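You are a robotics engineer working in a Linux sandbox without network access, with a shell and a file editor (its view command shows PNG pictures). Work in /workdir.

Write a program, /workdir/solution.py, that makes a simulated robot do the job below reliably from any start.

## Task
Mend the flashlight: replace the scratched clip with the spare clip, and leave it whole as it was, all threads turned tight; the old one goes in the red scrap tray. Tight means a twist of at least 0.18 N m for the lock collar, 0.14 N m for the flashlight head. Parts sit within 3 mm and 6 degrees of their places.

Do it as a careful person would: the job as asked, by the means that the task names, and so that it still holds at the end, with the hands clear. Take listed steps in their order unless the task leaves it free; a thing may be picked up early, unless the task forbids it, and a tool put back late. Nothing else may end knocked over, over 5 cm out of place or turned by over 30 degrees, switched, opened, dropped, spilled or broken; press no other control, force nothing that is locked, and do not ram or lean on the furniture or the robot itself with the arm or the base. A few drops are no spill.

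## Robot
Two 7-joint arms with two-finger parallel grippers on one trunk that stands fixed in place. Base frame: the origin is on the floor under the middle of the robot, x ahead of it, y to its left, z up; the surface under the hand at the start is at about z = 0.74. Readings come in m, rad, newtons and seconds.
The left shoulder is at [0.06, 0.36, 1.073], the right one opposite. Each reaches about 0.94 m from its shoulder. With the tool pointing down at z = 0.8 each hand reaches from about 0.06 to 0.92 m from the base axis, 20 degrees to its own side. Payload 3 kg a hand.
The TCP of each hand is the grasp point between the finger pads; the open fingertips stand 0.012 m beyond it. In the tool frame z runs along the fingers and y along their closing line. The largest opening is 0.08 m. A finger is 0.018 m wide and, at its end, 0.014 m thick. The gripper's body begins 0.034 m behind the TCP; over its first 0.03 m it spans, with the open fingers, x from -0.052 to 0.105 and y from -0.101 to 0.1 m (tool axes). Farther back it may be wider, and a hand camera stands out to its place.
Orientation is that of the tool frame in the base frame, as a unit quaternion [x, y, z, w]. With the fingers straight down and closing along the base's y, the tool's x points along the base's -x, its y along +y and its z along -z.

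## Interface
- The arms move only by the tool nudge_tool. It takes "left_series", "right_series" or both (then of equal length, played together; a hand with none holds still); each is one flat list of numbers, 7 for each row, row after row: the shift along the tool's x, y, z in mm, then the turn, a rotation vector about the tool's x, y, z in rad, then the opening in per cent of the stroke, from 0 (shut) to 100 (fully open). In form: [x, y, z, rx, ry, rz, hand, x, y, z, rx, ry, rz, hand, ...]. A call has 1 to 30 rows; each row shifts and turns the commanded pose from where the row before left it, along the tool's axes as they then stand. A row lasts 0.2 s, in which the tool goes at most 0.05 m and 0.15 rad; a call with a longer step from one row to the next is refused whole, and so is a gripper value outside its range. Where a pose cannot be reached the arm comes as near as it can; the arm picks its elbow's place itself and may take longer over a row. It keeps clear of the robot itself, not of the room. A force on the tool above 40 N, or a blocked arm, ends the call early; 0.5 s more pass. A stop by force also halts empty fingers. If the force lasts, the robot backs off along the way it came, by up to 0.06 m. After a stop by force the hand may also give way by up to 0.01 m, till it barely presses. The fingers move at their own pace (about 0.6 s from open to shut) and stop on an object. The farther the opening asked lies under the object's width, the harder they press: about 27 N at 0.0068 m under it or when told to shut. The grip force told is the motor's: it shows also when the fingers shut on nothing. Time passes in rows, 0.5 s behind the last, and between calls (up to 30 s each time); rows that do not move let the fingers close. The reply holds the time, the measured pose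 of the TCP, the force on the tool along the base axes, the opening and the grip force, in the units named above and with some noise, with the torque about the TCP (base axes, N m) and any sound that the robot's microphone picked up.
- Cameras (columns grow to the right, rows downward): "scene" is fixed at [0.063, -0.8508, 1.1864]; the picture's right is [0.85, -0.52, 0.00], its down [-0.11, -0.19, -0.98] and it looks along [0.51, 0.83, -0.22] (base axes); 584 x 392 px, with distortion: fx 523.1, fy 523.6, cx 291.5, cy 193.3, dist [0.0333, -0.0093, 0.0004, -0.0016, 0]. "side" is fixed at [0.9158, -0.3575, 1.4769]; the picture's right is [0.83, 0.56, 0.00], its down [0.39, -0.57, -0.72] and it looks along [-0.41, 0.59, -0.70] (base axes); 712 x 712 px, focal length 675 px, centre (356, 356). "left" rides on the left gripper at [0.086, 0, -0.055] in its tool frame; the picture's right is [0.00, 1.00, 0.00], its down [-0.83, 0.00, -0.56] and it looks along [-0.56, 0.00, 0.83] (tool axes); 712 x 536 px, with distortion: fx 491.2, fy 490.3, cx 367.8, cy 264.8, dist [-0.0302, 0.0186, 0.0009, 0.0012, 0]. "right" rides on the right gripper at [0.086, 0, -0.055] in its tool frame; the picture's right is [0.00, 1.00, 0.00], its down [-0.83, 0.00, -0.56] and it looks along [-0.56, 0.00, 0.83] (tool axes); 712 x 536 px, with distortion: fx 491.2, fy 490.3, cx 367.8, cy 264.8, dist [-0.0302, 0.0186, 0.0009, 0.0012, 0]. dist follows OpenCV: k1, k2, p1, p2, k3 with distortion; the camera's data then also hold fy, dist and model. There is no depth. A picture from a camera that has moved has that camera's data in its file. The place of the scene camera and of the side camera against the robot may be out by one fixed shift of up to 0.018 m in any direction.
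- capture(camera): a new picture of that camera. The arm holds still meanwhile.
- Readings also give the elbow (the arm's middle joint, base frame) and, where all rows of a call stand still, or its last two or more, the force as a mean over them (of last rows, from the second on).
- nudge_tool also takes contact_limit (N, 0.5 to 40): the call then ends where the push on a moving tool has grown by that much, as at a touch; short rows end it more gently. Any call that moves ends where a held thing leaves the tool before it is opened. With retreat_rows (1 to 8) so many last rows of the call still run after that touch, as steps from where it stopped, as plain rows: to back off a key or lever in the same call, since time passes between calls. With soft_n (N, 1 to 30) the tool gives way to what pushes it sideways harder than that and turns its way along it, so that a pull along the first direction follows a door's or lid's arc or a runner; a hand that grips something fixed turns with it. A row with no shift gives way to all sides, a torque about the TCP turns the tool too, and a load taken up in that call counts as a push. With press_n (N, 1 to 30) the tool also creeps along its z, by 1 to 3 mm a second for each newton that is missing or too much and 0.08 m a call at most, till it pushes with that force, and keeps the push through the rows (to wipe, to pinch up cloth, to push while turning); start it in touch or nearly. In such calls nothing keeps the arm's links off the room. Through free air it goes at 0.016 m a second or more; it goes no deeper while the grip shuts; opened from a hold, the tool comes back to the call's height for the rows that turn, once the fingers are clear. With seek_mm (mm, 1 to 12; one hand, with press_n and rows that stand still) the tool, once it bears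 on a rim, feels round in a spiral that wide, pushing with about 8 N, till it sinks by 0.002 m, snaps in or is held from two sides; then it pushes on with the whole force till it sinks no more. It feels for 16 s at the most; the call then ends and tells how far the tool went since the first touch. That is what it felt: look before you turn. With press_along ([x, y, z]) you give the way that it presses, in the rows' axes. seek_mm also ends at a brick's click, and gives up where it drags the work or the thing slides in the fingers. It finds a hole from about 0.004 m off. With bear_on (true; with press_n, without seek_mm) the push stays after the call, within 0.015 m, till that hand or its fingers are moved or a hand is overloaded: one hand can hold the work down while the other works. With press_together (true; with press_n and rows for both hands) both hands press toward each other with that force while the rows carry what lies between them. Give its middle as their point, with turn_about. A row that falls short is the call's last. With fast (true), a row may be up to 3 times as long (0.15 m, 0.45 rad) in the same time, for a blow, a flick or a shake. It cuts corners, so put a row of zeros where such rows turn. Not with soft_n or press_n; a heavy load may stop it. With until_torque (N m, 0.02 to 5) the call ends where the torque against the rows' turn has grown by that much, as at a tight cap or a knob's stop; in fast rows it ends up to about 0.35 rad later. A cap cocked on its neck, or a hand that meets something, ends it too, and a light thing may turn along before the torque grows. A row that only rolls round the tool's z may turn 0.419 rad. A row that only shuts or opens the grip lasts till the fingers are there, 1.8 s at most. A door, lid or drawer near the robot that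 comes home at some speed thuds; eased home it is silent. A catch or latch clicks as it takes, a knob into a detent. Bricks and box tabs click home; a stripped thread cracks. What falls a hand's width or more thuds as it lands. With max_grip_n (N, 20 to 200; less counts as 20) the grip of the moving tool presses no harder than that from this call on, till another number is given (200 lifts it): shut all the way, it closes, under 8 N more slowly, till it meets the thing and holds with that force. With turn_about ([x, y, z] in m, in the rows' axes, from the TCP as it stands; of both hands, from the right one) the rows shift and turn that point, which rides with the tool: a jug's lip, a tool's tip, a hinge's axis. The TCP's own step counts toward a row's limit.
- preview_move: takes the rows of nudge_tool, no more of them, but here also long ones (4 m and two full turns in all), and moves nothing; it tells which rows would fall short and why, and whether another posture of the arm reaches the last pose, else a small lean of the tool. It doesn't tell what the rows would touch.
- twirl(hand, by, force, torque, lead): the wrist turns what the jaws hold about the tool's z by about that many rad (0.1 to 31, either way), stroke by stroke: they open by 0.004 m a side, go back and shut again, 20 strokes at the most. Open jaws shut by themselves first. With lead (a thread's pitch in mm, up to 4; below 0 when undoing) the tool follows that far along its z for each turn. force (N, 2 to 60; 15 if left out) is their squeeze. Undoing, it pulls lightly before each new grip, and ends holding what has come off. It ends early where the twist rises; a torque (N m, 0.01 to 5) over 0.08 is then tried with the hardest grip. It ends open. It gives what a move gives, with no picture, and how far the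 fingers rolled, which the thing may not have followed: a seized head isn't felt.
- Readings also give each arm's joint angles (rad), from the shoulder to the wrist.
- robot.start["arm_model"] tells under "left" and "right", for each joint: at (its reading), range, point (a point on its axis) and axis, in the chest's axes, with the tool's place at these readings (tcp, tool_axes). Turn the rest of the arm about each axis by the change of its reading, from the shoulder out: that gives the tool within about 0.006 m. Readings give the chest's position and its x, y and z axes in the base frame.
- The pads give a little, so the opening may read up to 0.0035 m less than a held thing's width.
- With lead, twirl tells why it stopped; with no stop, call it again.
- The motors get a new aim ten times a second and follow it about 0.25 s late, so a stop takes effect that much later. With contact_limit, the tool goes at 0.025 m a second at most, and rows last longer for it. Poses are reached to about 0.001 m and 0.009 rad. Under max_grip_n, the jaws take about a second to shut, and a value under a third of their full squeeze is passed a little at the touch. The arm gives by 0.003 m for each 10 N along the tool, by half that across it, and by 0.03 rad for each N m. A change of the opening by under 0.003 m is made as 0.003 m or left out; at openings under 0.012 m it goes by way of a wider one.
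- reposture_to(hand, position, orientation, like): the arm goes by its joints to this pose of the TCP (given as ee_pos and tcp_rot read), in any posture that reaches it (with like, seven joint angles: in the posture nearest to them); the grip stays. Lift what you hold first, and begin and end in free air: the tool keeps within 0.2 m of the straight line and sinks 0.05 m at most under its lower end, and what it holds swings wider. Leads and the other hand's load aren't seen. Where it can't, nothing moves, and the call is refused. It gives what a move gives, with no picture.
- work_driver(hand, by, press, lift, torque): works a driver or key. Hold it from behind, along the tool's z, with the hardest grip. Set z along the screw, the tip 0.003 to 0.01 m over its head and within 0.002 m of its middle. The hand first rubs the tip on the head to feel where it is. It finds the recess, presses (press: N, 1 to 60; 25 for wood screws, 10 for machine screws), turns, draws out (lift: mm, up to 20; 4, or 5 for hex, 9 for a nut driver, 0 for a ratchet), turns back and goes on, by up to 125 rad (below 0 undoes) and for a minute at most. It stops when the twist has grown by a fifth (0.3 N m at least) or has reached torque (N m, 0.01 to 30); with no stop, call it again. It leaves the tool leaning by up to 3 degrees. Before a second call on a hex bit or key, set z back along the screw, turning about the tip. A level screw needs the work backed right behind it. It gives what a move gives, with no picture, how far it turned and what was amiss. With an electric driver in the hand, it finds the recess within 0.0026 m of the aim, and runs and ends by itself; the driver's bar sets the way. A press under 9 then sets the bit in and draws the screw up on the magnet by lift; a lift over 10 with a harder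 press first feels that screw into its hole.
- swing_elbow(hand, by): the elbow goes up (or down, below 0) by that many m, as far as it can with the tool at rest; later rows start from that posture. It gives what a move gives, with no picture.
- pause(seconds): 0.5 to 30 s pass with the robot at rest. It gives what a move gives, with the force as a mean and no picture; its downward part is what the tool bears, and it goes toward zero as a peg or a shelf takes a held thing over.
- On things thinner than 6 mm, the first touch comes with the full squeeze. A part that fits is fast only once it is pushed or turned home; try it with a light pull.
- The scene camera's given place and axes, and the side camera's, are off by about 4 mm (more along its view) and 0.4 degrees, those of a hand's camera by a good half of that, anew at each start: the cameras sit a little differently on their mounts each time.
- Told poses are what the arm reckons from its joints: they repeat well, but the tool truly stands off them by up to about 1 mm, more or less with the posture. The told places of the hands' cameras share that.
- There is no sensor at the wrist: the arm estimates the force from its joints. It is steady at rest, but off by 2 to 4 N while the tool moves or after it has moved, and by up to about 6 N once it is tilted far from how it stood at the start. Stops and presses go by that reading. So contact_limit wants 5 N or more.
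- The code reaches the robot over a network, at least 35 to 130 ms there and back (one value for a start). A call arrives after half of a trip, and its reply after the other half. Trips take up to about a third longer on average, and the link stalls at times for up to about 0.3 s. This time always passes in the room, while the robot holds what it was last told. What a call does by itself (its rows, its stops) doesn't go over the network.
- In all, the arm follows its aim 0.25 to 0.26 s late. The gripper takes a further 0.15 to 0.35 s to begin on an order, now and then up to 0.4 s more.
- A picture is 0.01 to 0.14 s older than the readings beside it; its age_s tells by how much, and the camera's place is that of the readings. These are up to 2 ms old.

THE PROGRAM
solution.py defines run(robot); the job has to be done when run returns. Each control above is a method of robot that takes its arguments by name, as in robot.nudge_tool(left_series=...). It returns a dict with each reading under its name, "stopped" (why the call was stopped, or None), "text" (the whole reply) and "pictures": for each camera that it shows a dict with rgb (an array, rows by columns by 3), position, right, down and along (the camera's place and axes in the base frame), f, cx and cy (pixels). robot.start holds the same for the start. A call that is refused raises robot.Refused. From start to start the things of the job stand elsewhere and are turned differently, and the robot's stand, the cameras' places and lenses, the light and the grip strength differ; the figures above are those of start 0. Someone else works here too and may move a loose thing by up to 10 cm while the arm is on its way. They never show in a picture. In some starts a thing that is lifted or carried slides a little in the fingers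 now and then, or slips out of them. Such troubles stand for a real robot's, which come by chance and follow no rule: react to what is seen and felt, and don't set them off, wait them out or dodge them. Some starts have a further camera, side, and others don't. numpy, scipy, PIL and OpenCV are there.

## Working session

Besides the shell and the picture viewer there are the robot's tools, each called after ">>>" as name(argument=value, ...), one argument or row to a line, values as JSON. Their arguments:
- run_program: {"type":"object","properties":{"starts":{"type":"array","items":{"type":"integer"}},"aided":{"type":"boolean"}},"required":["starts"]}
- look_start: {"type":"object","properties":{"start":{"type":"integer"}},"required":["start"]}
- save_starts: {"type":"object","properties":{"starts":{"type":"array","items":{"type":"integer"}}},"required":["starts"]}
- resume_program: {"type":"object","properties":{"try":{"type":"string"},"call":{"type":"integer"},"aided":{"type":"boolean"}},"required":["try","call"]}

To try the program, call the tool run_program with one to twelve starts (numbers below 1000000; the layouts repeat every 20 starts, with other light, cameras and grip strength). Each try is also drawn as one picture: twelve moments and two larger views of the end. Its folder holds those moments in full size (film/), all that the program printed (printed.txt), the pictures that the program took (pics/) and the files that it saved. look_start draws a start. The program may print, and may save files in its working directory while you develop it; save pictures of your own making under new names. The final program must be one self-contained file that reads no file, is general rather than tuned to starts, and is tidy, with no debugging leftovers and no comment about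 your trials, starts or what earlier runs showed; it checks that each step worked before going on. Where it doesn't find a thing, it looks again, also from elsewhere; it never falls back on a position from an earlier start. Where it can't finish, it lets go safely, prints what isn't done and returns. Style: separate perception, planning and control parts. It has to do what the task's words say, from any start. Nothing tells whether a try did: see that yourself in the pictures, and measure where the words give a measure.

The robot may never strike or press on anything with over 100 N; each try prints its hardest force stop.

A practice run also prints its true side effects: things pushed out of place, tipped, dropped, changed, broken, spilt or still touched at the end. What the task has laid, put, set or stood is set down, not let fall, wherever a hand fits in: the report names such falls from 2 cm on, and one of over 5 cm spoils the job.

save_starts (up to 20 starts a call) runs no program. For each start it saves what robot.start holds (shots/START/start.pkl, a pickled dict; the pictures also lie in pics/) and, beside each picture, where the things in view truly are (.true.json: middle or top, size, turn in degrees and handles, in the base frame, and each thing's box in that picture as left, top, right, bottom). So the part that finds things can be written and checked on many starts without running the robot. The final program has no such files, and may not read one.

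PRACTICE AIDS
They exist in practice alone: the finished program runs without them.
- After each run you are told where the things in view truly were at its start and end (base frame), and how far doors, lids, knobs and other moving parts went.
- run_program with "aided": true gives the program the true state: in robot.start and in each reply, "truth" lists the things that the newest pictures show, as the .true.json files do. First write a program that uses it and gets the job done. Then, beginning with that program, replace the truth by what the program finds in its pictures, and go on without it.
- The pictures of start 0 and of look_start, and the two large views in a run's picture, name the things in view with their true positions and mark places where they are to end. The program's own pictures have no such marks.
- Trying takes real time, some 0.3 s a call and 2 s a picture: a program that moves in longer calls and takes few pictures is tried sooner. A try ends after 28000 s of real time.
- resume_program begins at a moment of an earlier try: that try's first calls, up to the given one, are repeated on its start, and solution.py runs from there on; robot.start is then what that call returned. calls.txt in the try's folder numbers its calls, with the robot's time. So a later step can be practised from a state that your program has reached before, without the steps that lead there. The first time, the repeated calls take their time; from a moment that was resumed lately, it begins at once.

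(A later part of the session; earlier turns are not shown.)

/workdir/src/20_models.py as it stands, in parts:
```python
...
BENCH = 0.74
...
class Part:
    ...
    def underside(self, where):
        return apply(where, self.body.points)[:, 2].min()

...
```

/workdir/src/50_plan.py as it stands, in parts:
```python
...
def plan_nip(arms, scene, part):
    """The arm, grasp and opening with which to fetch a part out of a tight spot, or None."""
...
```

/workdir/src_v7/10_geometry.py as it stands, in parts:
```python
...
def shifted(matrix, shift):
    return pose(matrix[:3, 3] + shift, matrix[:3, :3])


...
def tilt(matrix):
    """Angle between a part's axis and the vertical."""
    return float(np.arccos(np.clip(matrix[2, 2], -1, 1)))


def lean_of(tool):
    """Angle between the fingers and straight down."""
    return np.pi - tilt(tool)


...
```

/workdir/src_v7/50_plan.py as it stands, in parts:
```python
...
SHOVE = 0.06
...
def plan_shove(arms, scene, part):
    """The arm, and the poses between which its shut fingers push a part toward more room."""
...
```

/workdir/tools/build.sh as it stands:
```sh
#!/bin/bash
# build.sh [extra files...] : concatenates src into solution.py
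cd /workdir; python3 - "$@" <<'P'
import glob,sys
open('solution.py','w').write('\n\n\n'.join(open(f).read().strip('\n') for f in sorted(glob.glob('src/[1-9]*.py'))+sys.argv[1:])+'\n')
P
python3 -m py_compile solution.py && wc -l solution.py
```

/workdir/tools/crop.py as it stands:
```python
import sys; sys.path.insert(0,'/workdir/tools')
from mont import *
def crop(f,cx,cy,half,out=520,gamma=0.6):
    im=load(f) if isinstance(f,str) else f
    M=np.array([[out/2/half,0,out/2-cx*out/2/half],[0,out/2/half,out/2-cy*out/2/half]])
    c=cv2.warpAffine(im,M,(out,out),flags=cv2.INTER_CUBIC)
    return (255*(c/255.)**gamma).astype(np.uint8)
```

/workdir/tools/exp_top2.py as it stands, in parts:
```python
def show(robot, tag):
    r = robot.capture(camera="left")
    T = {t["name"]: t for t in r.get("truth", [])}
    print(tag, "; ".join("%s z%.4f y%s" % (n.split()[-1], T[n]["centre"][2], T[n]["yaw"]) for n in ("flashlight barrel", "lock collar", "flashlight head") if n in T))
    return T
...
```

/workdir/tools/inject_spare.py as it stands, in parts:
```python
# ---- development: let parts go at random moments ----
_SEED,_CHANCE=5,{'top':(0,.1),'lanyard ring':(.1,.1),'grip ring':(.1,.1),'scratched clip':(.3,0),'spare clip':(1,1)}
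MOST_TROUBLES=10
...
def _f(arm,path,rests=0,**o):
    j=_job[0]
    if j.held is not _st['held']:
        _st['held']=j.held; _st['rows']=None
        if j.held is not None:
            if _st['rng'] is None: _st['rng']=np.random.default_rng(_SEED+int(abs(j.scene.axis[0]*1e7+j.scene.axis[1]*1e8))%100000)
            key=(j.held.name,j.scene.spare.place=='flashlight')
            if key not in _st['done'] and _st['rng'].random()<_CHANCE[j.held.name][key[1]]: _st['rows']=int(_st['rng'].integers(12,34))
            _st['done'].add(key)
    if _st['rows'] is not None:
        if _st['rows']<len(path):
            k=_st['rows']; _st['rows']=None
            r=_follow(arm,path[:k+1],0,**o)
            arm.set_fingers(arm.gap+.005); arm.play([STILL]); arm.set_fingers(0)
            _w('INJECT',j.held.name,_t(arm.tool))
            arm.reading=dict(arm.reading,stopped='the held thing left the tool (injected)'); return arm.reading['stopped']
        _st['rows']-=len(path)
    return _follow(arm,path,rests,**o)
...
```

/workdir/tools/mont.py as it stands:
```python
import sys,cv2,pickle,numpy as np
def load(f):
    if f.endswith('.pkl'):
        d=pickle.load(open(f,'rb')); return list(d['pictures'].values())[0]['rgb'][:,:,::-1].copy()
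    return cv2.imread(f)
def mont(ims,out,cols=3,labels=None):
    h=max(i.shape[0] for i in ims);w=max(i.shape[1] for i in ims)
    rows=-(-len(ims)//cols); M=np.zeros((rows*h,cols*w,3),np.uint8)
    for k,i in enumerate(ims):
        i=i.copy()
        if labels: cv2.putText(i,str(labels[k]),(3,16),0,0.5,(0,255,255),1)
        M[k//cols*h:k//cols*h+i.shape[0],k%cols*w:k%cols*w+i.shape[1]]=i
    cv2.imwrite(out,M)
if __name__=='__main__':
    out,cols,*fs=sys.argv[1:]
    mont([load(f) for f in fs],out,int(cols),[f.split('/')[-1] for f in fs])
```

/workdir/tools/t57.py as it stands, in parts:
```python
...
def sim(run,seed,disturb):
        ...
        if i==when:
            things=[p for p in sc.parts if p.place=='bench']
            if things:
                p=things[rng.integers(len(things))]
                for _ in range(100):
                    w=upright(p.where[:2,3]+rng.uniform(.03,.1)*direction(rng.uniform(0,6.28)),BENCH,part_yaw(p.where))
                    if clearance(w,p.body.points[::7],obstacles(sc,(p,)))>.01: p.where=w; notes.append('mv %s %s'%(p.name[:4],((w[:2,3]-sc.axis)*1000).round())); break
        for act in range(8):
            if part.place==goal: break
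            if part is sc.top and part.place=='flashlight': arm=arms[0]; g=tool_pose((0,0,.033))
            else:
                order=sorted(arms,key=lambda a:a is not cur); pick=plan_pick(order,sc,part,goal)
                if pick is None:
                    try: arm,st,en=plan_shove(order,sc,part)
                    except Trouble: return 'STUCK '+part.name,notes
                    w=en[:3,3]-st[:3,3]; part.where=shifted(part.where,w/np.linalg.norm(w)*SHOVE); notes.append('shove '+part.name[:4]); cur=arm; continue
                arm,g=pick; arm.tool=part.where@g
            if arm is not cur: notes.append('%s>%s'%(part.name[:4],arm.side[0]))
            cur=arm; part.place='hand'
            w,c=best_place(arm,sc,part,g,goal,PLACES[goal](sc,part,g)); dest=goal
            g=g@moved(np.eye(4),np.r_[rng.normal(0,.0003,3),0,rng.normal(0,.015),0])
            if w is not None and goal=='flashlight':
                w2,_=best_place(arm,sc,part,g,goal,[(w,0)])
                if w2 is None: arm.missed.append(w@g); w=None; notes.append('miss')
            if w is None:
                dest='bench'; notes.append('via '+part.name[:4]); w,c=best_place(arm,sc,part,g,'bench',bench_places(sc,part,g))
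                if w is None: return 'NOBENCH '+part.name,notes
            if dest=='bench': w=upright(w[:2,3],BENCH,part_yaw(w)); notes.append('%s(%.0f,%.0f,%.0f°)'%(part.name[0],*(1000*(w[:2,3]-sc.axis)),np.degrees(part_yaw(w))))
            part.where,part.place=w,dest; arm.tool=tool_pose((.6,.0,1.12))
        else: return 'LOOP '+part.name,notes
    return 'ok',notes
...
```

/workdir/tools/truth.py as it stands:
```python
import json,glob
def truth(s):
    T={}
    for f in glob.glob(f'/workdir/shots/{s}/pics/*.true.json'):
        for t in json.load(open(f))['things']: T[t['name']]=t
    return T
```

```bash
cd /workdir/tools && cat lib.py && sed -n 1,40p t26.py && sed -n 1,30p t28.py && cat dbg.py
```

```text
import glob,pickle,sys
sys.path.insert(0,'/workdir/tools')
exec(''.join(open(f).read() for f in sorted(glob.glob('/workdir/src/[1-9]*.py'))))
from mont import mont
from truth import truth
def draw(img,view,shape,where,hidden=(),col=(0,255,255),zoom=1):
    pts,px,n=outline(view,shape,where,hidden)
    for p in px: cv2.circle(img,tuple((((p+0.5)*zoom-0.5)*16).astype(int)),12,col,-1,shift=4)
def bgr(view): return np.ascontiguousarray(view.raw[:,:,::-1]) if hasattr(view,'raw') else np.clip(view.rgb[:,:,::-1],0,255).astype(np.uint8)
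from crop import crop
MOUNT=pose((0.086,0,-0.055),Rotation.from_matrix(np.column_stack([(0,1,0),(-0.8269,0,-0.5623),(-0.5623,0,0.8269)])).as_matrix())
I4=np.eye(4)
def V(f,side='left',fix=I4):
    d=pickle.load(open(f if f.endswith('pkl') else f'/workdir/runs/{f}.pkl','rb')); p=d['pictures'][side]
    tool=pose(d[side+'_ee_pos'],told_camera(p)[:3,:3]@MOUNT[:3,:3].T)
    v=View(p,tool@MOUNT@fix,tool,d[side+'_finger_gap']); v.raw=p['rgb']; v.d=d; return v
def overlay(v,items,half=120,centre=None,out=520):
    c=v.project(items[0][1][None,:3,3])[0] if centre is None else np.array(centre,float)
    im=crop(bgr(v),c[0],c[1],half,out); k=out/2/half
    for it in items:
        pts,px,n=outline(v,it[0],it[1],it[2] if len(it)>2 else ())
        for p in px: cv2.circle(im,tuple((((p-c)*k+out/2)*16).astype(int)),16,(0,255,255),-1,shift=4)
    return im
def D(s,run='012'): return pickle.load(open(f'/workdir/runs/{run}_start{s}/data.pkl','rb'))
def W(d,fix=I4):
    side=d['side']; p=d['pictures'][side]
    tool=pose(d[side+'_ee_pos'],told_camera(p)[:3,:3]@MOUNT[:3,:3].T)
    v=View(p,tool@MOUNT@fix,tool,d[side+'_finger_gap']); v.raw=p['rgb']; v.d=d; return v
def L(run,n):
    """view and scene from a logged picture"""
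    d=pickle.load(open(glob.glob(f'/workdir/runs/{run}/v{n:03d}.pkl')[0],'rb')); p=dict(d['pic']); p['rgb']=cv2.imdecode(p['rgb'],1)
    v=View(p,d['camera'],d['tool'],d['gap']); v.raw=p['rgb']; v.d=d; sc=Scene()
    for k,x in d['scene'].items(): setattr(sc,k,x)
    for part,(pl,w,h) in zip(sc.parts,d['parts']): part.place,part.where,part.home_yaw=pl,w,h
    return v,sc
def views_before(name,pat):
    out=[]; n=None
    for l in open(glob.glob(f'/workdir/runs/{name}')[0]+'/log.txt'):
        if ' look v' in l: n=int(l.split()[1][1:])
        if pat in l: out.append(n)
    return out
def sheet(ims,cols,f='/workdir/view/a.png'):
    ims=list(ims)
    while len(ims)%cols: ims.append(ims[0]*0)
    cv2.imwrite(f,np.vstack([np.hstack(ims[i:i+cols]) for i in range(0,len(ims),cols)]))
from lib import *
import time,re
class FakeArm:
    def __init__(s,side): s.side=side; s.handedness=1 if side=='left' else -1; s.shoulder=np.array([.06,.36*s.handedness,1.073]); s.tool=tool_pose((.57,.04,1.12)); s.missed=[]; s.gap=.05
def scene_of(run):
    ns=views_before(run,'plan_pick'); 
    # first overview with tray and peg known
    for n in range(6,12):
        v,sc=L(run,n)
        if v.tool[2,3]>1.05:
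            sc.update(v)
            if sc.tray is not None and sc.peg is not None: return v,sc
    return None,None
def show(g): return 'yaw %.0f lean %.0f'%(np.degrees(wrap(tool_yaw(g))),np.degrees(lean_of(g)))
if __name__=='__main__':
  for run in sys.argv[1:]:
    v,sc=scene_of(run)
    if sc is None: print(run,'none'); continue
    print(run,sc.axis.round(3),'tray',(sc.tray[:2,3]-sc.axis).round(3),'peg',(sc.peg[:2,3]-sc.axis).round(3),round(np.degrees(part_yaw(sc.peg))))
    for p in sc.parts[:4]: p.place='flashlight'; p.where=p.seated(sc.axis)
    arms=[FakeArm('left'),FakeArm('right')]; arms.sort(key=lambda a:distance(a.shoulder,sc.fixture[:3,3]))
    for part,goal in ((sc.top,'bench'),(sc.lanyard,'bench'),(sc.grip,'bench'),(sc.old,'tray'),(sc.spare,'flashlight'),(sc.grip,'flashlight'),(sc.lanyard,'flashlight'),(sc.top,'flashlight')):
        t0=time.process_time()
        try:
            arm,g=plan_pick(arms,sc,part,goal); t1=time.process_time(); part.place='hand'
            w,c=best_place(arm,sc,part,g,goal,PLACES[goal](sc,part,g))
            print('  ',part.name,goal,arm.side,show(g),None if w is None else ((w[:2,3]-sc.axis).round(3),round(np.degrees(tilt(w))),show(w@g)),'cost %.2f'%c,'%.1fs %.1fs'%(t1-t0,time.process_time()-t1))
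            part.where=w; part.place=goal
        except Trouble as e: print('  ',e); part.place=goal; part.where=part.seated(sc.axis)
from t26 import *
from collections import Counter
def why(arm,tool,points,blocks):
    if not clears_bench(tool,points): return 'bench'
    reach = max(stretch(arm, tool), stretch(arm, raised(tool, 0.08)))
    slant = ramp(lean_of(tool), 0.45, MOST_LEAN); roll = wrist_roll(arm, tool)
    spare_roll = min(roll - WRIST_RANGE[0], WRIST_RANGE[1] - roll) - 0.25 * slant
    room=[b.distance(apply(tool,points)) for b in blocks]
    return '+'.join(n for n,c in (('reach',reach>.711),('roll',spare_roll<.12),('room%d'%np.argmin(room),min(room)<.001)) if c) or 'ok'
if __name__=='__main__':
  rng=np.random.default_rng(1)
  v,sc=scene_of('023_start21')
  arms=[FakeArm('left'),FakeArm('right')]
  for p in sc.parts[:4]: p.place='lost'
  for part,ks in ((sc.top,(1,)),(sc.old,(0,3,4))):
    for k in ks:
      part.where=upright(sc.axis+(-.1,.05),0,0)@resting(part.body,part.rests[k][0],BENCH); part.place='astray'
      points=hand_points(part.width+2*FINGER_ROOM)
      print(part.name,k,[(round(np.degrees(wrap(tool_yaw(part.where@g)))),round(np.degrees(lean_of(part.where@g))*np.sign(-(part.where@g)[2,0])),round((part.where@g)[2,3]-BENCH,3),len(set_downs(part,g,BENCH))) for g,_ in grasps(part) if clears_bench(part.where@g,points)])
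      for rep in range(6):
          a=rng.uniform(0,2*np.pi); xy=sc.axis+rng.uniform(.08,.13)*direction(rng.uniform(1.2,4))
          part.where=upright(xy,0,a)@resting(part.body,part.rests[k][0],BENCH)
          blocks=obstacles(sc,(part,part.place))
          print('  ',(xy-sc.axis).round(2),round(np.degrees(a)),[dict(Counter(why(arm,part.where@g,points,blocks) for g,_ in grasps(part))) for arm in arms])
      part.place='lost'
  print([ (i,inverse(b.into)[:3,3].round(2),b.half.round(3)) for i,b in enumerate(blocks)])
# ---- development logging ----
import pickle as _pickle, traceback as _tb, sys as _sys
_log=open('log.txt','w'); _n=[0]; _T={}; _job=[None]; _calls=[0]
def _w(*a): print(*a,file=_log,flush=True)
def _p(m): return '[%s] y%.1f t%.1f'%(' '.join('%.1f'%v for v in m[:3,3]*1000),np.degrees(part_yaw(m)),np.degrees(tilt(m)))
def _t(m): return '[%s] y%.1f l%.1f'%(' '.join('%.1f'%v for v in m[:3,3]*1000),np.degrees(wrap(tool_yaw(m))),np.degrees(np.arccos(np.clip(-m[2,2],-1,1))))
def _who(): return '<'.join(f.name for f in _tb.extract_stack()[::-1] if f.name[0] not in '_<' and f.name not in('nudge_tool','go','play','follow','run','move','main','look'))[:50]
class _Robot:
    def __init__(s,r): s._r=r; s.start=r.start; s.Refused=r.Refused
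    def nudge_tool(s,**k):
        r=s._r.nudge_tool(**k); _calls[0]+=1; side='left' if 'left_series' in k else 'right'
        m=pose(r[side+'_ee_pos'],Rotation.from_quat(r[side+'_tcp_rot']).as_matrix())
        extra=[l for l in r['text'].split('\n') if not l.startswith(('left','right','clock','chest','truth','stopped'))]
        _w('#%d t%.0f'%(_calls[0],r['clock']),side[0],_who(),_t(m),'gap%.1f'%(r[side+'_finger_gap']*1000),'G%.0f'%r[side+'_finger_force'],'Fz',r[side+'_ft_force'][2],'Tz',r[side+'_ft_torque'][2],'STOP '+r['stopped'].split(': ',1)[-1][:60] if r['stopped'] else '',extra or '')
        return r
    def capture(s,**k):
        r=s._r.capture(**k); _calls[0]+=1; _T.clear(); _T.update({t['name']:t for t in r.get('truth',[])}); s._pic=r['pictures'][k['camera']]; return r
def _wrap(cls,name,show):
    f=getattr(cls,name) if not isinstance(cls,dict) else cls[name]
    def _g(*a,**k):
        r=f(*a,**k); _w('     ',name,show(r,*a)); return r
    setattr(cls,name,_g) if not isinstance(cls,dict) else cls.__setitem__(name,_g)
def _seen(view,arm):
    _n[0]+=1; j=_job[0]
    st={k:v for k,v in vars(j.scene).items() if isinstance(v,np.ndarray)}
    pic=dict(arm.robot._pic); pic['rgb']=cv2.imencode('.png',pic['rgb'])[1]
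    _pickle.dump(dict(pic=pic,camera=view.camera,tool=view.tool,gap=view.gap,scene=st,parts=[(p.place,p.where,p.home_yaw) for p in j.scene.parts],grasp=j.grasp,truth=dict(_T)),open('v%03d.pkl'%_n[0],'wb'))
    return 'v%03d #%d %s '%(_n[0],_calls[0],_who())+'; '.join('%s %s y%s t%s'%(n,t['centre'],t['yaw'],t.get('tilt')) for n,t in _T.items() if j.held and 'centre' in t and (n==j.held.name or j.held.name=='top' and 'head' in n))
_wrap(Arm,'look',_seen)
_wrap(globals(),'fit_grasp',lambda r,v,p,g:'%s sup %.2f change mm %s deg %s -> %s'%(_job[0].held.name,r[1],((inverse(r[0])-inverse(g))[:3,3]*1000).round(1),np.degrees(rotation_vector(inverse(r[0])@g)).round(1),_p(v.tool@inverse(r[0]))))
_wrap(Scene,'measure_axis',lambda r,s,v:(r,(s.axis*1000).round(1)))
_wrap(Scene,'measure_seated',lambda r,s,v,p:(p.name,r and _p(p.where)))
_wrap(Scene,'measure_whole',lambda r,s,v:(r,[_p(p.where) for p in s.stack() if p is not s.grip]))
_wrap(Scene,'suspects',lambda r,s,v,p:(p.name,[(x*1000).round() for x in r],_T.get('flashlight head' if p is s.top else p.name)))
_wrap(globals(),'locate',lambda r,v,p,n:(p.name,_p(r[0]),round(r[1],2)))
_wrap(globals(),'lies_in_tray',lambda r,*a:r)
_wrap(Job,'choose_place',lambda r,s,g,o:(g,_p(r),'tool',_t(r@s.grasp)))
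_wrap(Scene,'find_part',lambda r,s,v,p:(p.name,r and _p(p.where)))
_wrap(Scene,'find_tray',lambda r,s,v:r and _p(s.tray))
_wrap(globals(),'calibrate',lambda r,*a:((r[0][:3,3]*1000).round(1),(rotation_vector(r[0])*1000).round(1),round(r[3],2)))
_wrap(globals(),'plan_pick',lambda r,a,s,p,g:r and (p.name,r[0].side,_t(r[1]),'world',_t(p.where@r[1])))
_wrap(Job,'comes_off',lambda r,s,p:(p.name,r))
_wrap(Scene,'measure_leg',lambda r,s,v:(r,_p(s.spare.where)))
_wrap(Job,'try_twist',lambda r,*a:round(r,2))
_print=print
def print(*a,**k):
    _print(*a,**k)
    if 'file' not in k: _w('PRINT',*a)
_init=Job.__init__
def _i(s,r): _job[0]=s; _init(s,r)
Job.__init__=_i
_run=run
def run(robot): _run(_Robot(robot))
_wrap(globals(),'plan_nip',lambda r,a,s,p:r and (p.name,r[0].side,_p(p.where),'world',_t(p.where@r[1]),'open %.0f'%(r[2]*1000)))
```

```bash
cd /workdir/tools && sed -i "s#glob.glob('/workdir/src/\[1-9\]\*.py')#glob.glob('/workdir/'+__import__('os').environ.get('SRC','src')+'/[1-9]*.py')#" lib.py && python3 - <<'P'
s=open('t57.py').read()
s=s.replace("""                if pick is None:
                    try: arm,st,en=plan_shove(order,sc,part)
                    except Trouble: return 'STUCK '+part.name,notes
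                    w=en[:3,3]-st[:3,3]; part.where=shifted(part.where,w/np.linalg.norm(w)*SHOVE); notes.append('shove '+part.name[:4]); cur=arm; continue
                arm,g=pick; arm.tool=part.where@g
""","""                if pick is None:
                    notes.append('NOPICK '+part.name[:4])
                    if 'plan_nip' in G and part.place=='bench': pick=plan_nip(order,sc,part)
                    if pick is None: return 'STUCK '+part.name,notes
                    return 'NIP '+part.name,notes
                arm,g=pick[:2]; arm.tool=part.where@g
                if part in (sc.old,sc.spare): notes.append('%s[%s]'%(part.name[:2],show(g)))
""")
s=s.replace("if part.place==goal: break","if part.place==goal and (goal!='flashlight' or part is sc.top or abs(part.askew)<.06): break")
s=s.replace("            part.where,part.place=w,dest;","            if dest=='tray': notes.append('tray t%.0f l%.0f z%.0f'%(np.degrees(tilt(w)),np.degrees(lean_of(w@g)),1000*(part.underside(w)-BENCH)))\n            part.where,part.place=w,dest;")
open('t57.py','w').write(s)
P
R=$(cd ../runs; ls -d 028_* 029_* | head -20 | tr '\n' ' '); (SRC=src_v7 python3 t57.py 0 1 $R > /tmp/a7.txt 2>&1 &  python3 t57.py 0 1 $R > /tmp/a8.txt 2>&1; wait); paste -d'\n' /tmp/a7.txt /tmp/a8.txt | cut -c1-230
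```

```text
start58 ok t(-95,55,-20°) l(38,133,-22°) g(-41,155,5°) sc[yaw 0 lean 20] tray t46 l27 z4 sp[yaw 15 lean 25] spar>r grip>l 4s
start58 ok t(-95,55,-20°) l(38,133,-22°) g(-41,155,5°) sc[yaw 0 lean 20] tray t46 l27 z4 sp[yaw 15 lean 25] spar>r grip>l 4s
start59 ok t(41,155,0°) l(-53,187,50°) g(-156,-156,5°) sc[yaw 0 lean 20] tray t35 l17 z4 sp[yaw 15 lean 18] 9s
start59 ok t(41,155,0°) l(-53,187,50°) g(-156,-156,5°) sc[yaw 0 lean 20] tray t35 l17 z4 sp[yaw 15 lean 18] 9s
start60 ok t(78,78,0°) l(-66,120,-2°) g(-155,41,5°) sc[yaw 0 lean 20] tray t46 l26 z4 sp[yaw 0 lean 0] 5s
start60 ok t(78,78,0°) l(-66,120,-2°) g(-155,41,5°) sc[yaw 0 lean 20] tray t46 l26 z4 sp[yaw 0 lean 0] 5s
start61 ok t(-95,95,0°) l(43,158,-2°) g(-49,184,5°) sc[yaw 0 lean 20] tray t35 l16 z4 sp[yaw 0 lean 18] spar>r grip>l 6s
start61 ok t(-95,95,0°) l(43,158,-2°) g(-49,184,5°) sc[yaw 0 lean 20] tray t35 l16 z4 sp[yaw 0 lean 18] spar>r grip>l 7s
start62 ok t(-95,55,-20°) l(38,133,-22°) g(-41,155,5°) sc[yaw 0 lean 20] tray t46 l25 z4 sp[yaw 0 lean 6] 5s
start62 ok t(-95,55,-20°) l(38,133,-22°) g(-41,155,5°) sc[yaw 0 lean 20] tray t46 l25 z4 sp[yaw 0 lean 6] 5s
start63 ok t(-95,55,-20°) l(38,133,-22°) g(-41,155,5°) sc[yaw 0 lean 20] tray t46 l25 z4 sp[yaw 0 lean 18] spar>r grip>l 4s
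start63 ok t(-95,55,-20°) l(38,133,-22°) g(-41,155,5°) sc[yaw 0 lean 20] tray t46 l25 z4 sp[yaw 0 lean 18] spar>r grip>l 4s
start64 ok t(-113,-113,60°) l(-153,160,-30°) g(-49,-184,15°) sc[yaw 0 lean 20] tray t35 l14 z4 sp[yaw 0 lean 0] 10s
start64 ok t(-113,-113,60°) l(-153,160,-30°) g(-49,-184,15°) sc[yaw 0 lean 20] tray t35 l14 z4 sp[yaw 0 lean 0] 10s
start65 ok t(-68,117,0°) l(39,134,-50°) g(-165,95,5°) sc[yaw 0 lean 20] tray t46 l26 z4 sp[yaw -30 lean 12] spar>r lany>l 4s
start65 ok t(-68,117,0°) l(39,134,-50°) g(-165,95,5°) sc[yaw 0 lean 20] tray t46 l26 z4 sp[yaw -30 lean 12] spar>r lany>l 4s
start66 ok t(-95,95,0°) l(1,165,-10°) g(-160,0,5°) sc[yaw 0 lean 20] tray t35 l15 z4 sp[yaw 0 lean 0] 7s
start66 ok t(-95,95,0°) l(1,165,-10°) g(-160,0,5°) sc[yaw 0 lean 20] tray t35 l15 z4 sp[yaw 0 lean 0] 8s
start67 ok t(-95,55,-20°) l(38,133,-22°) g(-41,155,5°) sc[yaw 0 lean 20] tray t46 l25 z4 sp[yaw 0 lean 25] 4s
start67 ok t(-95,55,-20°) l(38,133,-22°) g(-41,155,5°) sc[yaw 0 lean 20] tray t46 l25 z4 sp[yaw 0 lean 25] 4s
start68 ok t(-95,55,-20°) l(29,111,-10°) g(-41,155,5°) sc[yaw 0 lean 20] tray t46 l25 z4 sp[yaw 0 lean 6] spar>r grip>l 3s
start68 ok t(-95,55,-20°) l(29,111,-10°) g(-41,155,5°) sc[yaw 0 lean 20] tray t46 l25 z4 sp[yaw 0 lean 6] spar>r grip>l 4s
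start69 ok t(-95,55,-20°) l(59,97,-42°) g(-41,155,5°) sc[yaw 0 lean 20] tray t46 l25 z4 sp[yaw 15 lean 18] 4s
start69 ok t(-95,55,-20°) l(59,97,-42°) g(-41,155,5°) sc[yaw 0 lean 20] tray t46 l25 z4 sp[yaw 15 lean 18] 5s
start59 ok t(41,155,0°) l(-53,187,50°) g(-156,-156,5°) sc[yaw 0 lean 20] tray t35 l17 z4 sp[yaw 15 lean 18] 10s
start59 ok t(41,155,0°) l(-53,187,50°) g(-156,-156,5°) sc[yaw 0 lean 20] tray t35 l17 z4 sp[yaw 15 lean 18] 9s
start70 ok t(-95,55,-20°) l(38,133,-22°) g(-41,155,5°) sc[yaw 0 lean 20] tray t46 l26 z4 sp[yaw 0 lean 18] spar>r grip>l 4s
start70 ok t(-95,55,-20°) l(38,133,-22°) g(-41,155,5°) sc[yaw 0 lean 20] tray t46 l26 z4 sp[yaw 0 lean 18] spar>r grip>l 4s
start71 ok t(78,78,0°) l(4,160,-62°) g(-95,165,25°) sc[yaw 0 lean 20] scra>r tray t46 l26 z4 sp[yaw 0 lean 12] grip>l 8s
start71 ok t(78,78,0°) l(4,160,-62°) g(-95,165,25°) sc[yaw 0 lean 20] scra>r tray t46 l26 z4 sp[yaw 0 lean 12] grip>l 8s
start72 ok t(-95,55,-20°) l(1,140,-10°) g(113,113,5°) sc[yaw 0 lean 30] tray t43 l12 z4 sp[yaw 15 lean 0] 7s
start72 ok t(-95,55,-20°) l(1,140,-10°) g(113,113,5°) sc[yaw 0 lean 30] tray t43 l12 z4 sp[yaw 15 lean 0] 7s
start73 ok t(-106,28,0°) l(28,111,10°) g(-80,139,25°) sc[yaw 0 lean 20] tray t46 l26 z4 sp[yaw 15 lean 25] spar>r lany>l 3s
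start73 ok t(-106,28,0°) l(28,111,10°) g(-80,139,25°) sc[yaw 0 lean 20] tray t46 l26 z4 sp[yaw 15 lean 25] spar>r lany>l 3s
start74 ok t(-68,117,0°) l(43,158,-2°) g(-155,41,-15°) sc[yaw 0 lean 20] tray t46 l27 z4 sp[yaw 0 lean 18] 5s
start74 ok t(-68,117,0°) l(43,158,-2°) g(-155,41,-15°) sc[yaw 0 lean 20] tray t46 l27 z4 sp[yaw 0 lean 18] 5s
start75 ok t(-95,95,0°) l(43,158,-2°) g(-49,184,5°) sc[yaw 0 lean 20] tray t46 l27 z4 sp[yaw 0 lean 18] spar>r grip>l 4s
start75 ok t(-95,95,0°) l(43,158,-2°) g(-49,184,5°) sc[yaw 0 lean 20] tray t46 l27 z4 sp[yaw 0 lean 18] spar>r grip>l 4s
start76 ok t(-95,55,-20°) l(38,133,-22°) g(-41,155,5°) sc[yaw 0 lean 20] tray t46 l24 z4 sp[yaw 0 lean 18] spar>r grip>l 4s
start76 ok t(-95,55,-20°) l(38,133,-22°) g(-41,155,5°) sc[yaw 0 lean 20] tray t46 l24 z4 sp[yaw 0 lean 18] spar>r grip>l 4s
```

```bash
cd /workdir && sed -i 's/integers(12,34)/integers(6,26)/; s/_SEED,_CHANCE=5/_SEED,_CHANCE=7/' tools/inject_spare.py && tools/build.sh tools/dbg.py tools/inject_spare.py
```

```text
2122 solution.py
```

>>> run_program(
  starts=[155,65,70,77,63,73,58,62],
  aided=true,
)

```text
start 155: the program ran to its end; ended at 505 s after 238 calls; force stops 0; side effects: none; picture: runs/043_start155/film.png
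truly, at the start (base frame, m): flashlight barrel middle [0.755, 0.07, 0.809], turned -90.0 degrees; spare clip middle [0.794, -0.058, 0.79], turned -51.0 degrees; grip ring middle [0.755, 0.07, 0.853], turned -90.0 degrees; lanyard ring middle [0.755, 0.065, 0.86], turned -90.0 degrees; lamp module middle [0.755, 0.07, 0.879], turned -90.0 degrees; lock collar middle [0.755, 0.07, 0.871], turned -90.0 degrees; flashlight head middle [0.755, 0.07, 0.887], turned -90.0 degrees; scratched clip middle [0.753, 0.07, 0.819], turned -90.0 degrees; red scrap tray top [0.686, -0.044, 0.744], turned -92.0 degrees; scrap tray middle [0.686, -0.044, 0.752], turned -92.0 degrees; clip peg middle [0.795, -0.057, 0.781], turned -51.0 degrees
truly, at the end (base frame, m): flashlight barrel middle [0.755, 0.07, 0.809], turned -90.0 degrees; spare clip middle [0.751, 0.018, 0.756], turned 61.0 degrees; grip ring middle [0.6, 0.111, 0.744], turned -45.0 degrees; lanyard ring middle [0.757, 0.202, 0.743], turned -92.0 degrees; lamp module middle [0.66, 0.172, 0.756], turned 71.0 degrees; lock collar middle [0.659, 0.172, 0.748], turned 71.0 degrees; flashlight head middle [0.659, 0.172, 0.765], turned 71.0 degrees; scratched clip middle [0.691, -0.044, 0.746], turned 90.0 degrees; red scrap tray top [0.687, -0.044, 0.744], turned -92.0 degrees
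Trying again: the right arm was stopped: the held thing left the tool (injected).
Trying again: no hand can get at the spare clip.
Trying again: no hand can get at the spare clip.
Trying again: no hand can get at the spare clip.
Trying again: no hand can get at the spare clip.
Trying again: no hand can get at the spare clip.
Trying again: no hand can get at the spare clip.
Trying again: no hand can get at the spare clip.
Trying again: no hand can get at the spare clip.
Stopped: no hand can get at the spare clip. Not done: fit the spare clip; put back the grip ring; put back the lanyard ring; put back the top; screw the top tight; see that the scratched clip is still in the tray; see that clip and lanyard eye point as they did.

start 65: the program ran to its end; ended at 572 s after 372 calls; force stops 0; side effects: none; picture: runs/043_start65/film.png
truly, at the start (base frame, m): flashlight barrel middle [0.755, 0.02, 0.809], turned -90.0 degrees; spare clip middle [0.805, -0.084, 0.79], turned -65.0 degrees; grip ring middle [0.755, 0.02, 0.853], turned -90.0 degrees; lanyard ring middle [0.755, 0.015, 0.86], turned -90.0 degrees; lamp module middle [0.755, 0.02, 0.879], turned -90.0 degrees; lock collar middle [0.755, 0.02, 0.871], turned -90.0 degrees; flashlight head middle [0.755, 0.02, 0.887], turned -90.0 degrees; scratched clip middle [0.753, 0.02, 0.819], turned -90.0 degrees; red scrap tray top [0.677, -0.073, 0.744], turned 78.0 degrees
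truly, at the end (base frame, m): flashlight barrel middle [0.755, 0.02, 0.809], turned -91.0 degrees; spare clip middle [0.752, 0.02, 0.819], turned -90.0 degrees; grip ring middle [0.755, 0.021, 0.853], turned -91.0 degrees; lanyard ring middle [0.755, 0.016, 0.86], turned -88.0 degrees; lamp module middle [0.755, 0.02, 0.879], turned -156.0 degrees; lock collar middle [0.755, 0.02, 0.871], turned -156.0 degrees; flashlight head middle [0.755, 0.02, 0.887], turned -156.0 degrees; scratched clip middle [0.684, -0.075, 0.746], turned 75.0 degrees; red scrap tray top [0.677, -0.073, 0.744], turned 78.0 degrees; scrap tray middle [0.677, -0.073, 0.752], turned 78.0 degrees; clip peg middle [0.807, -0.083, 0.781], turned -65.0 degrees
Trying again: the spare clip slipped out.
The flashlight is mended.

start 70: the program ran to its end; ended at 618 s after 363 calls; force stops 0; side effects: none; picture: runs/043_start70/film.png
truly, at the start (base frame, m): flashlight barrel middle [0.755, 0.07, 0.809], turned -90.0 degrees; spare clip middle [0.81, -0.082, 0.79], turned -103.0 degrees; grip ring middle [0.755, 0.07, 0.853], turned -90.0 degrees; lanyard ring middle [0.755, 0.065, 0.86], turned -90.0 degrees; lamp module middle [0.755, 0.07, 0.879], turned -90.0 degrees; lock collar middle [0.755, 0.07, 0.871], turned -90.0 degrees; flashlight head middle [0.755, 0.07, 0.887], turned -90.0 degrees; scratched clip middle [0.753, 0.07, 0.819], turned -90.0 degrees; red scrap tray top [0.66, -0.08, 0.744], turned -90.0 degrees; scrap tray middle [0.66, -0.08, 0.752], turned -90.0 degrees
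truly, at the end (base frame, m): flashlight barrel middle [0.755, 0.07, 0.809], turned -91.0 degrees; spare clip middle [0.753, 0.07, 0.819], turned -90.0 degrees; grip ring middle [0.755, 0.07, 0.853], turned -91.0 degrees; lanyard ring middle [0.755, 0.064, 0.86], turned -90.0 degrees; lamp module middle [0.755, 0.07, 0.879], turned 40.0 degrees; lock collar middle [0.755, 0.07, 0.871], turned 40.0 degrees; flashlight head middle [0.755, 0.07, 0.887], turned 40.0 degrees; scratched clip middle [0.659, -0.079, 0.76], turned 90.0 degrees; red scrap tray top [0.658, -0.081, 0.744], turned -90.0 degrees; scrap tray middle [0.658, -0.081, 0.752], turned -90.0 degrees; clip peg middle [0.812, -0.083, 0.781], turned -103.0 degrees; leaflet middle [0.988, -0.004, 0.873], turned -84.0 degrees
Trying again: the left arm was stopped: the held thing left the tool (injected).
Trying again: the spare clip met something above the neck.
The flashlight is mended.

start 77: the program ran to its end; ended at 551 s after 327 calls; force stops 0; side effects: none; picture: runs/043_start77/film.png
truly, at the start (base frame, m): flashlight barrel middle [0.705, -0.03, 0.809], turned -90.0 degrees; spare clip middle [0.77, -0.19, 0.79], turned -108.0 degrees; grip ring middle [0.705, -0.03, 0.853], turned -90.0 degrees; lanyard ring middle [0.705, -0.035, 0.86], turned -90.0 degrees; lamp module middle [0.705, -0.03, 0.879], turned -90.0 degrees; lock collar middle [0.705, -0.03, 0.871], turned -90.0 degrees; flashlight head middle [0.705, -0.03, 0.887], turned -90.0 degrees; scratched clip middle [0.703, -0.03, 0.819], turned -90.0 degrees; red scrap tray top [0.791, 0.016, 0.744], turned 105.0 degrees; clip peg middle [0.772, -0.19, 0.781], turned -108.0 degrees; short ruler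 middle [0.807, -0.585, 0.826], turned -90.0 degrees; plinth middle [0.83, -0.425, 0.754], turned -97.0 degrees; plinth middle [0.815, -0.495, 0.754], turned -86.0 degrees; plinth middle [0.915, -0.425, 0.754], turned -88.0 degrees; plinth middle [0.895, -0.495, 0.754], turned -81.0 degrees
truly, at the end (base frame, m): flashlight barrel middle [0.705, -0.03, 0.809], turned -90.0 degrees; spare clip middle [0.702, -0.03, 0.819], turned -91.0 degrees; grip ring middle [0.706, -0.03, 0.853], turned -88.0 degrees; lanyard ring middle [0.705, -0.035, 0.86], turned -91.0 degrees; lamp module middle [0.705, -0.03, 0.879], turned -109.0 degrees; lock collar middle [0.705, -0.03, 0.871], turned -107.0 degrees; flashlight head middle [0.705, -0.03, 0.887], turned -107.0 degrees; scratched clip middle [0.837, 0.033, 0.744], turned 96.0 degrees; red scrap tray top [0.791, 0.016, 0.744], turned 105.0 degrees; clip peg middle [0.772, -0.19, 0.781], turned -108.0 degrees; scrap tray middle [0.791, 0.016, 0.752], turned 105.0 degrees
Trying again: the spare clip met something above the neck.
Trying again: the right arm was stopped: the held thing left the tool (injected).
The flashlight is mended.

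start 63: the program ran to its end; ended at 529 s after 304 calls; force stops 0; side effects: none; picture: runs/043_start63/film.png
truly, at the start (base frame, m): flashlight barrel middle [0.755, 0.07, 0.809], turned -90.0 degrees; spare clip middle [0.773, -0.165, 0.79], turned -66.0 degrees; grip ring middle [0.755, 0.07, 0.853], turned -90.0 degrees; lanyard ring middle [0.755, 0.065, 0.86], turned -90.0 degrees; lamp module middle [0.755, 0.07, 0.879], turned -90.0 degrees; lock collar middle [0.755, 0.07, 0.871], turned -90.0 degrees; flashlight head middle [0.755, 0.07, 0.887], turned -90.0 degrees; scratched clip middle [0.753, 0.07, 0.819], turned -90.0 degrees; red scrap tray top [0.66, -0.08, 0.744], turned -90.0 degrees; scrap tray middle [0.66, -0.08, 0.752], turned -90.0 degrees; clip peg middle [0.775, -0.165, 0.781], turned -66.0 degrees
truly, at the end (base frame, m): flashlight barrel middle [0.755, 0.07, 0.809], turned -91.0 degrees; spare clip middle [0.754, 0.07, 0.819], turned -91.0 degrees; grip ring middle [0.755, 0.07, 0.853], turned -91.0 degrees; lanyard ring middle [0.755, 0.065, 0.86], turned -89.0 degrees; lamp module middle [0.755, 0.07, 0.879], turned 30.0 degrees; lock collar middle [0.755, 0.07, 0.871], turned 36.0 degrees; flashlight head middle [0.755, 0.07, 0.887], turned 36.0 degrees; scratched clip middle [0.662, -0.078, 0.76], turned -88.0 degrees; red scrap tray top [0.66, -0.08, 0.744], turned -90.0 degrees; scrap tray middle [0.66, -0.08, 0.752], turned -90.0 degrees; clip peg middle [0.775, -0.165, 0.781], turned -66.0 degrees; leaflet middle [0.98, -0.057, 0.873], turned -94.0 degrees
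Trying again: the left arm was stopped: the held thing left the tool (injected).
Trying again: the right arm was stopped: the held thing left the tool (injected).
The flashlight is mended.

start 73: the program ran to its end; ended at 995 s after 411 calls; force stops 2, the hardest at 44 N; side effects: new clip on the floor; picture: runs/043_start73/film.png
truly, at the start (base frame, m): flashlight barrel middle [0.755, 0.02, 0.809], turned -90.0 degrees; spare clip middle [0.861, -0.119, 0.79], turned -127.0 degrees; grip ring middle [0.755, 0.02, 0.853], turned -90.0 degrees; lanyard ring middle [0.755, 0.015, 0.86], turned -90.0 degrees; lamp module middle [0.755, 0.02, 0.879], turned -90.0 degrees; lock collar middle [0.755, 0.02, 0.871], turned -90.0 degrees; flashlight head middle [0.755, 0.02, 0.887], turned -90.0 degrees; scratched clip middle [0.753, 0.02, 0.819], turned -90.0 degrees; red scrap tray top [0.716, -0.144, 0.744], turned -99.0 degrees; scrap tray middle [0.716, -0.144, 0.752], turned -99.0 degrees
truly, at the end (base frame, m): flashlight barrel middle [0.755, 0.02, 0.809], turned -90.0 degrees; spare clip middle [0.55, 0.251, 0.03], turned 150.0 degrees; grip ring middle [0.675, 0.159, 0.744], turned -66.0 degrees; lanyard ring middle [0.783, 0.127, 0.743], turned -79.0 degrees; lamp module middle [0.649, 0.048, 0.756], turned 71.0 degrees; lock collar middle [0.649, 0.048, 0.748], turned 72.0 degrees; flashlight head middle [0.649, 0.048, 0.765], turned 73.0 degrees; scratched clip middle [0.724, -0.147, 0.746], turned 75.0 degrees; red scrap tray top [0.717, -0.145, 0.744], turned -99.0 degrees
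Trying again: the right arm was stopped: the held thing left the tool (injected).
Trying again: the spare clip is nowhere to be seen.
Trying again: the left arm was stopped: stopped in row 22 (left hand): the force on the tool passed its limit at 44 N (the readings are from after the stop); the commanded pose is now the measured one.
Trying again: the left arm was stopped: stopped in row 20 (left hand): the force on the tool passed its limit at 40 N (the readings are from after the stop); the commanded pose is now the measured one.
Trying again: the left arm fell short of its aim.
Trying again: the left arm fell short of its aim.
Trying again: the left arm fell short of its aim.
Trying again: the left arm fell short of its aim.
Trying again: the left arm fell short of its aim.
Stopped: the left arm fell short of its aim. Not done: fit the spare clip; put back the grip ring; put back the lanyard ring; put back the top; screw the top tight; see that the scratched clip is still in the tray; see that clip and lanyard eye point as they did.

start 58: the program ran to its end; ended at 789 s after 378 calls; force stops 0; side effects: none; picture: runs/043_start58/film.png
truly, at the start (base frame, m): flashlight barrel middle [0.755, 0.07, 0.809], turned -90.0 degrees; spare clip middle [0.833, -0.058, 0.79], turned -127.0 degrees; grip ring middle [0.755, 0.07, 0.853], turned -90.0 degrees; lanyard ring middle [0.755, 0.065, 0.86], turned -90.0 degrees; lamp module middle [0.755, 0.07, 0.879], turned -90.0 degrees; lock collar middle [0.755, 0.07, 0.871], turned -90.0 degrees; flashlight head middle [0.755, 0.07, 0.887], turned -90.0 degrees; scratched clip middle [0.753, 0.07, 0.819], turned -90.0 degrees; red scrap tray top [0.66, -0.08, 0.744], turned -90.0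 degrees; scrap tray middle [0.66, -0.08, 0.752], turned -90.0 degrees
truly, at the end (base frame, m): flashlight barrel middle [0.755, 0.07, 0.809], turned -89.0 degrees; spare clip middle [0.913, -0.028, 0.77], turned -10.0 degrees; grip ring middle [0.713, 0.224, 0.744], turned -85.0 degrees; lanyard ring middle [0.791, 0.198, 0.743], turned -112.0 degrees; lamp module middle [0.66, 0.125, 0.756], turned 50.0 degrees; lock collar middle [0.66, 0.125, 0.748], turned 50.0 degrees; flashlight head middle [0.66, 0.125, 0.765], turned 51.0 degrees; scratched clip middle [0.666, -0.08, 0.746], turned 90.0 degrees; red scrap tray top [0.661, -0.08, 0.744], turned -90.0 degrees
Trying again: the right arm was stopped: the held thing left the tool (injected).
Trying again: no hand can get at the spare clip.
Trying again: no hand can get at the spare clip.
Trying again: no hand can get at the spare clip.
Trying again: the spare clip is not seen where it should be.
Trying again: no hand can get at the spare clip.
Trying again: no hand can get at the spare clip.
Trying again: no hand can get at the spare clip.
Trying again: the spare clip is not seen where it should be.
Stopped: no hand can get at the spare clip. Not done: fit the spare clip; put back the grip ring; put back the lanyard ring; put back the top; screw the top tight; see that the scratched clip is still in the tray; see that clip and lanyard eye point as they did.

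start 62: the program ran to its end; ended at 523 s after 300 calls; force stops 0; side effects: none; picture: runs/043_start62/film.png
truly, at the start (base frame, m): flashlight barrel middle [0.755, 0.17, 0.809], turned -90.0 degrees; spare clip middle [0.803, 0.076, 0.79], turned -104.0 degrees; grip ring middle [0.755, 0.17, 0.853], turned -90.0 degrees; lanyard ring middle [0.755, 0.165, 0.86], turned -90.0 degrees; lamp module middle [0.755, 0.17, 0.879], turned -90.0 degrees; lock collar middle [0.755, 0.17, 0.871], turned -90.0 degrees; flashlight head middle [0.755, 0.17, 0.887], turned -90.0 degrees; scratched clip middle [0.753, 0.17, 0.819], turned -90.0 degrees; red scrap tray top [0.66, 0.02, 0.744], turned -90.0 degrees; scrap tray middle [0.66, 0.02, 0.752], turned -90.0 degrees
truly, at the end (base frame, m): flashlight barrel middle [0.755, 0.17, 0.809], turned -90.0 degrees; spare clip middle [0.753, 0.169, 0.819], turned -89.0 degrees; grip ring middle [0.755, 0.17, 0.853], turned -80.0 degrees; lanyard ring middle [0.755, 0.164, 0.86], turned -88.0 degrees; lamp module middle [0.755, 0.169, 0.879], turned 16.0 degrees; lock collar middle [0.755, 0.17, 0.871], turned 16.0 degrees; flashlight head middle [0.755, 0.17, 0.887], turned 16.0 degrees; scratched clip middle [0.666, 0.021, 0.748], turned 90.0 degrees; red scrap tray top [0.66, 0.02, 0.744], turned -90.0 degrees; clip peg middle [0.805, 0.075, 0.781], turned -104.0 degrees; scrap tray middle [0.66, 0.02, 0.752], turned -90.0 degrees
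Trying again: the left arm was stopped: the held thing left the tool (injected).
Trying again: the left arm was stopped: the held thing left the tool (injected).
The flashlight is mended.
```

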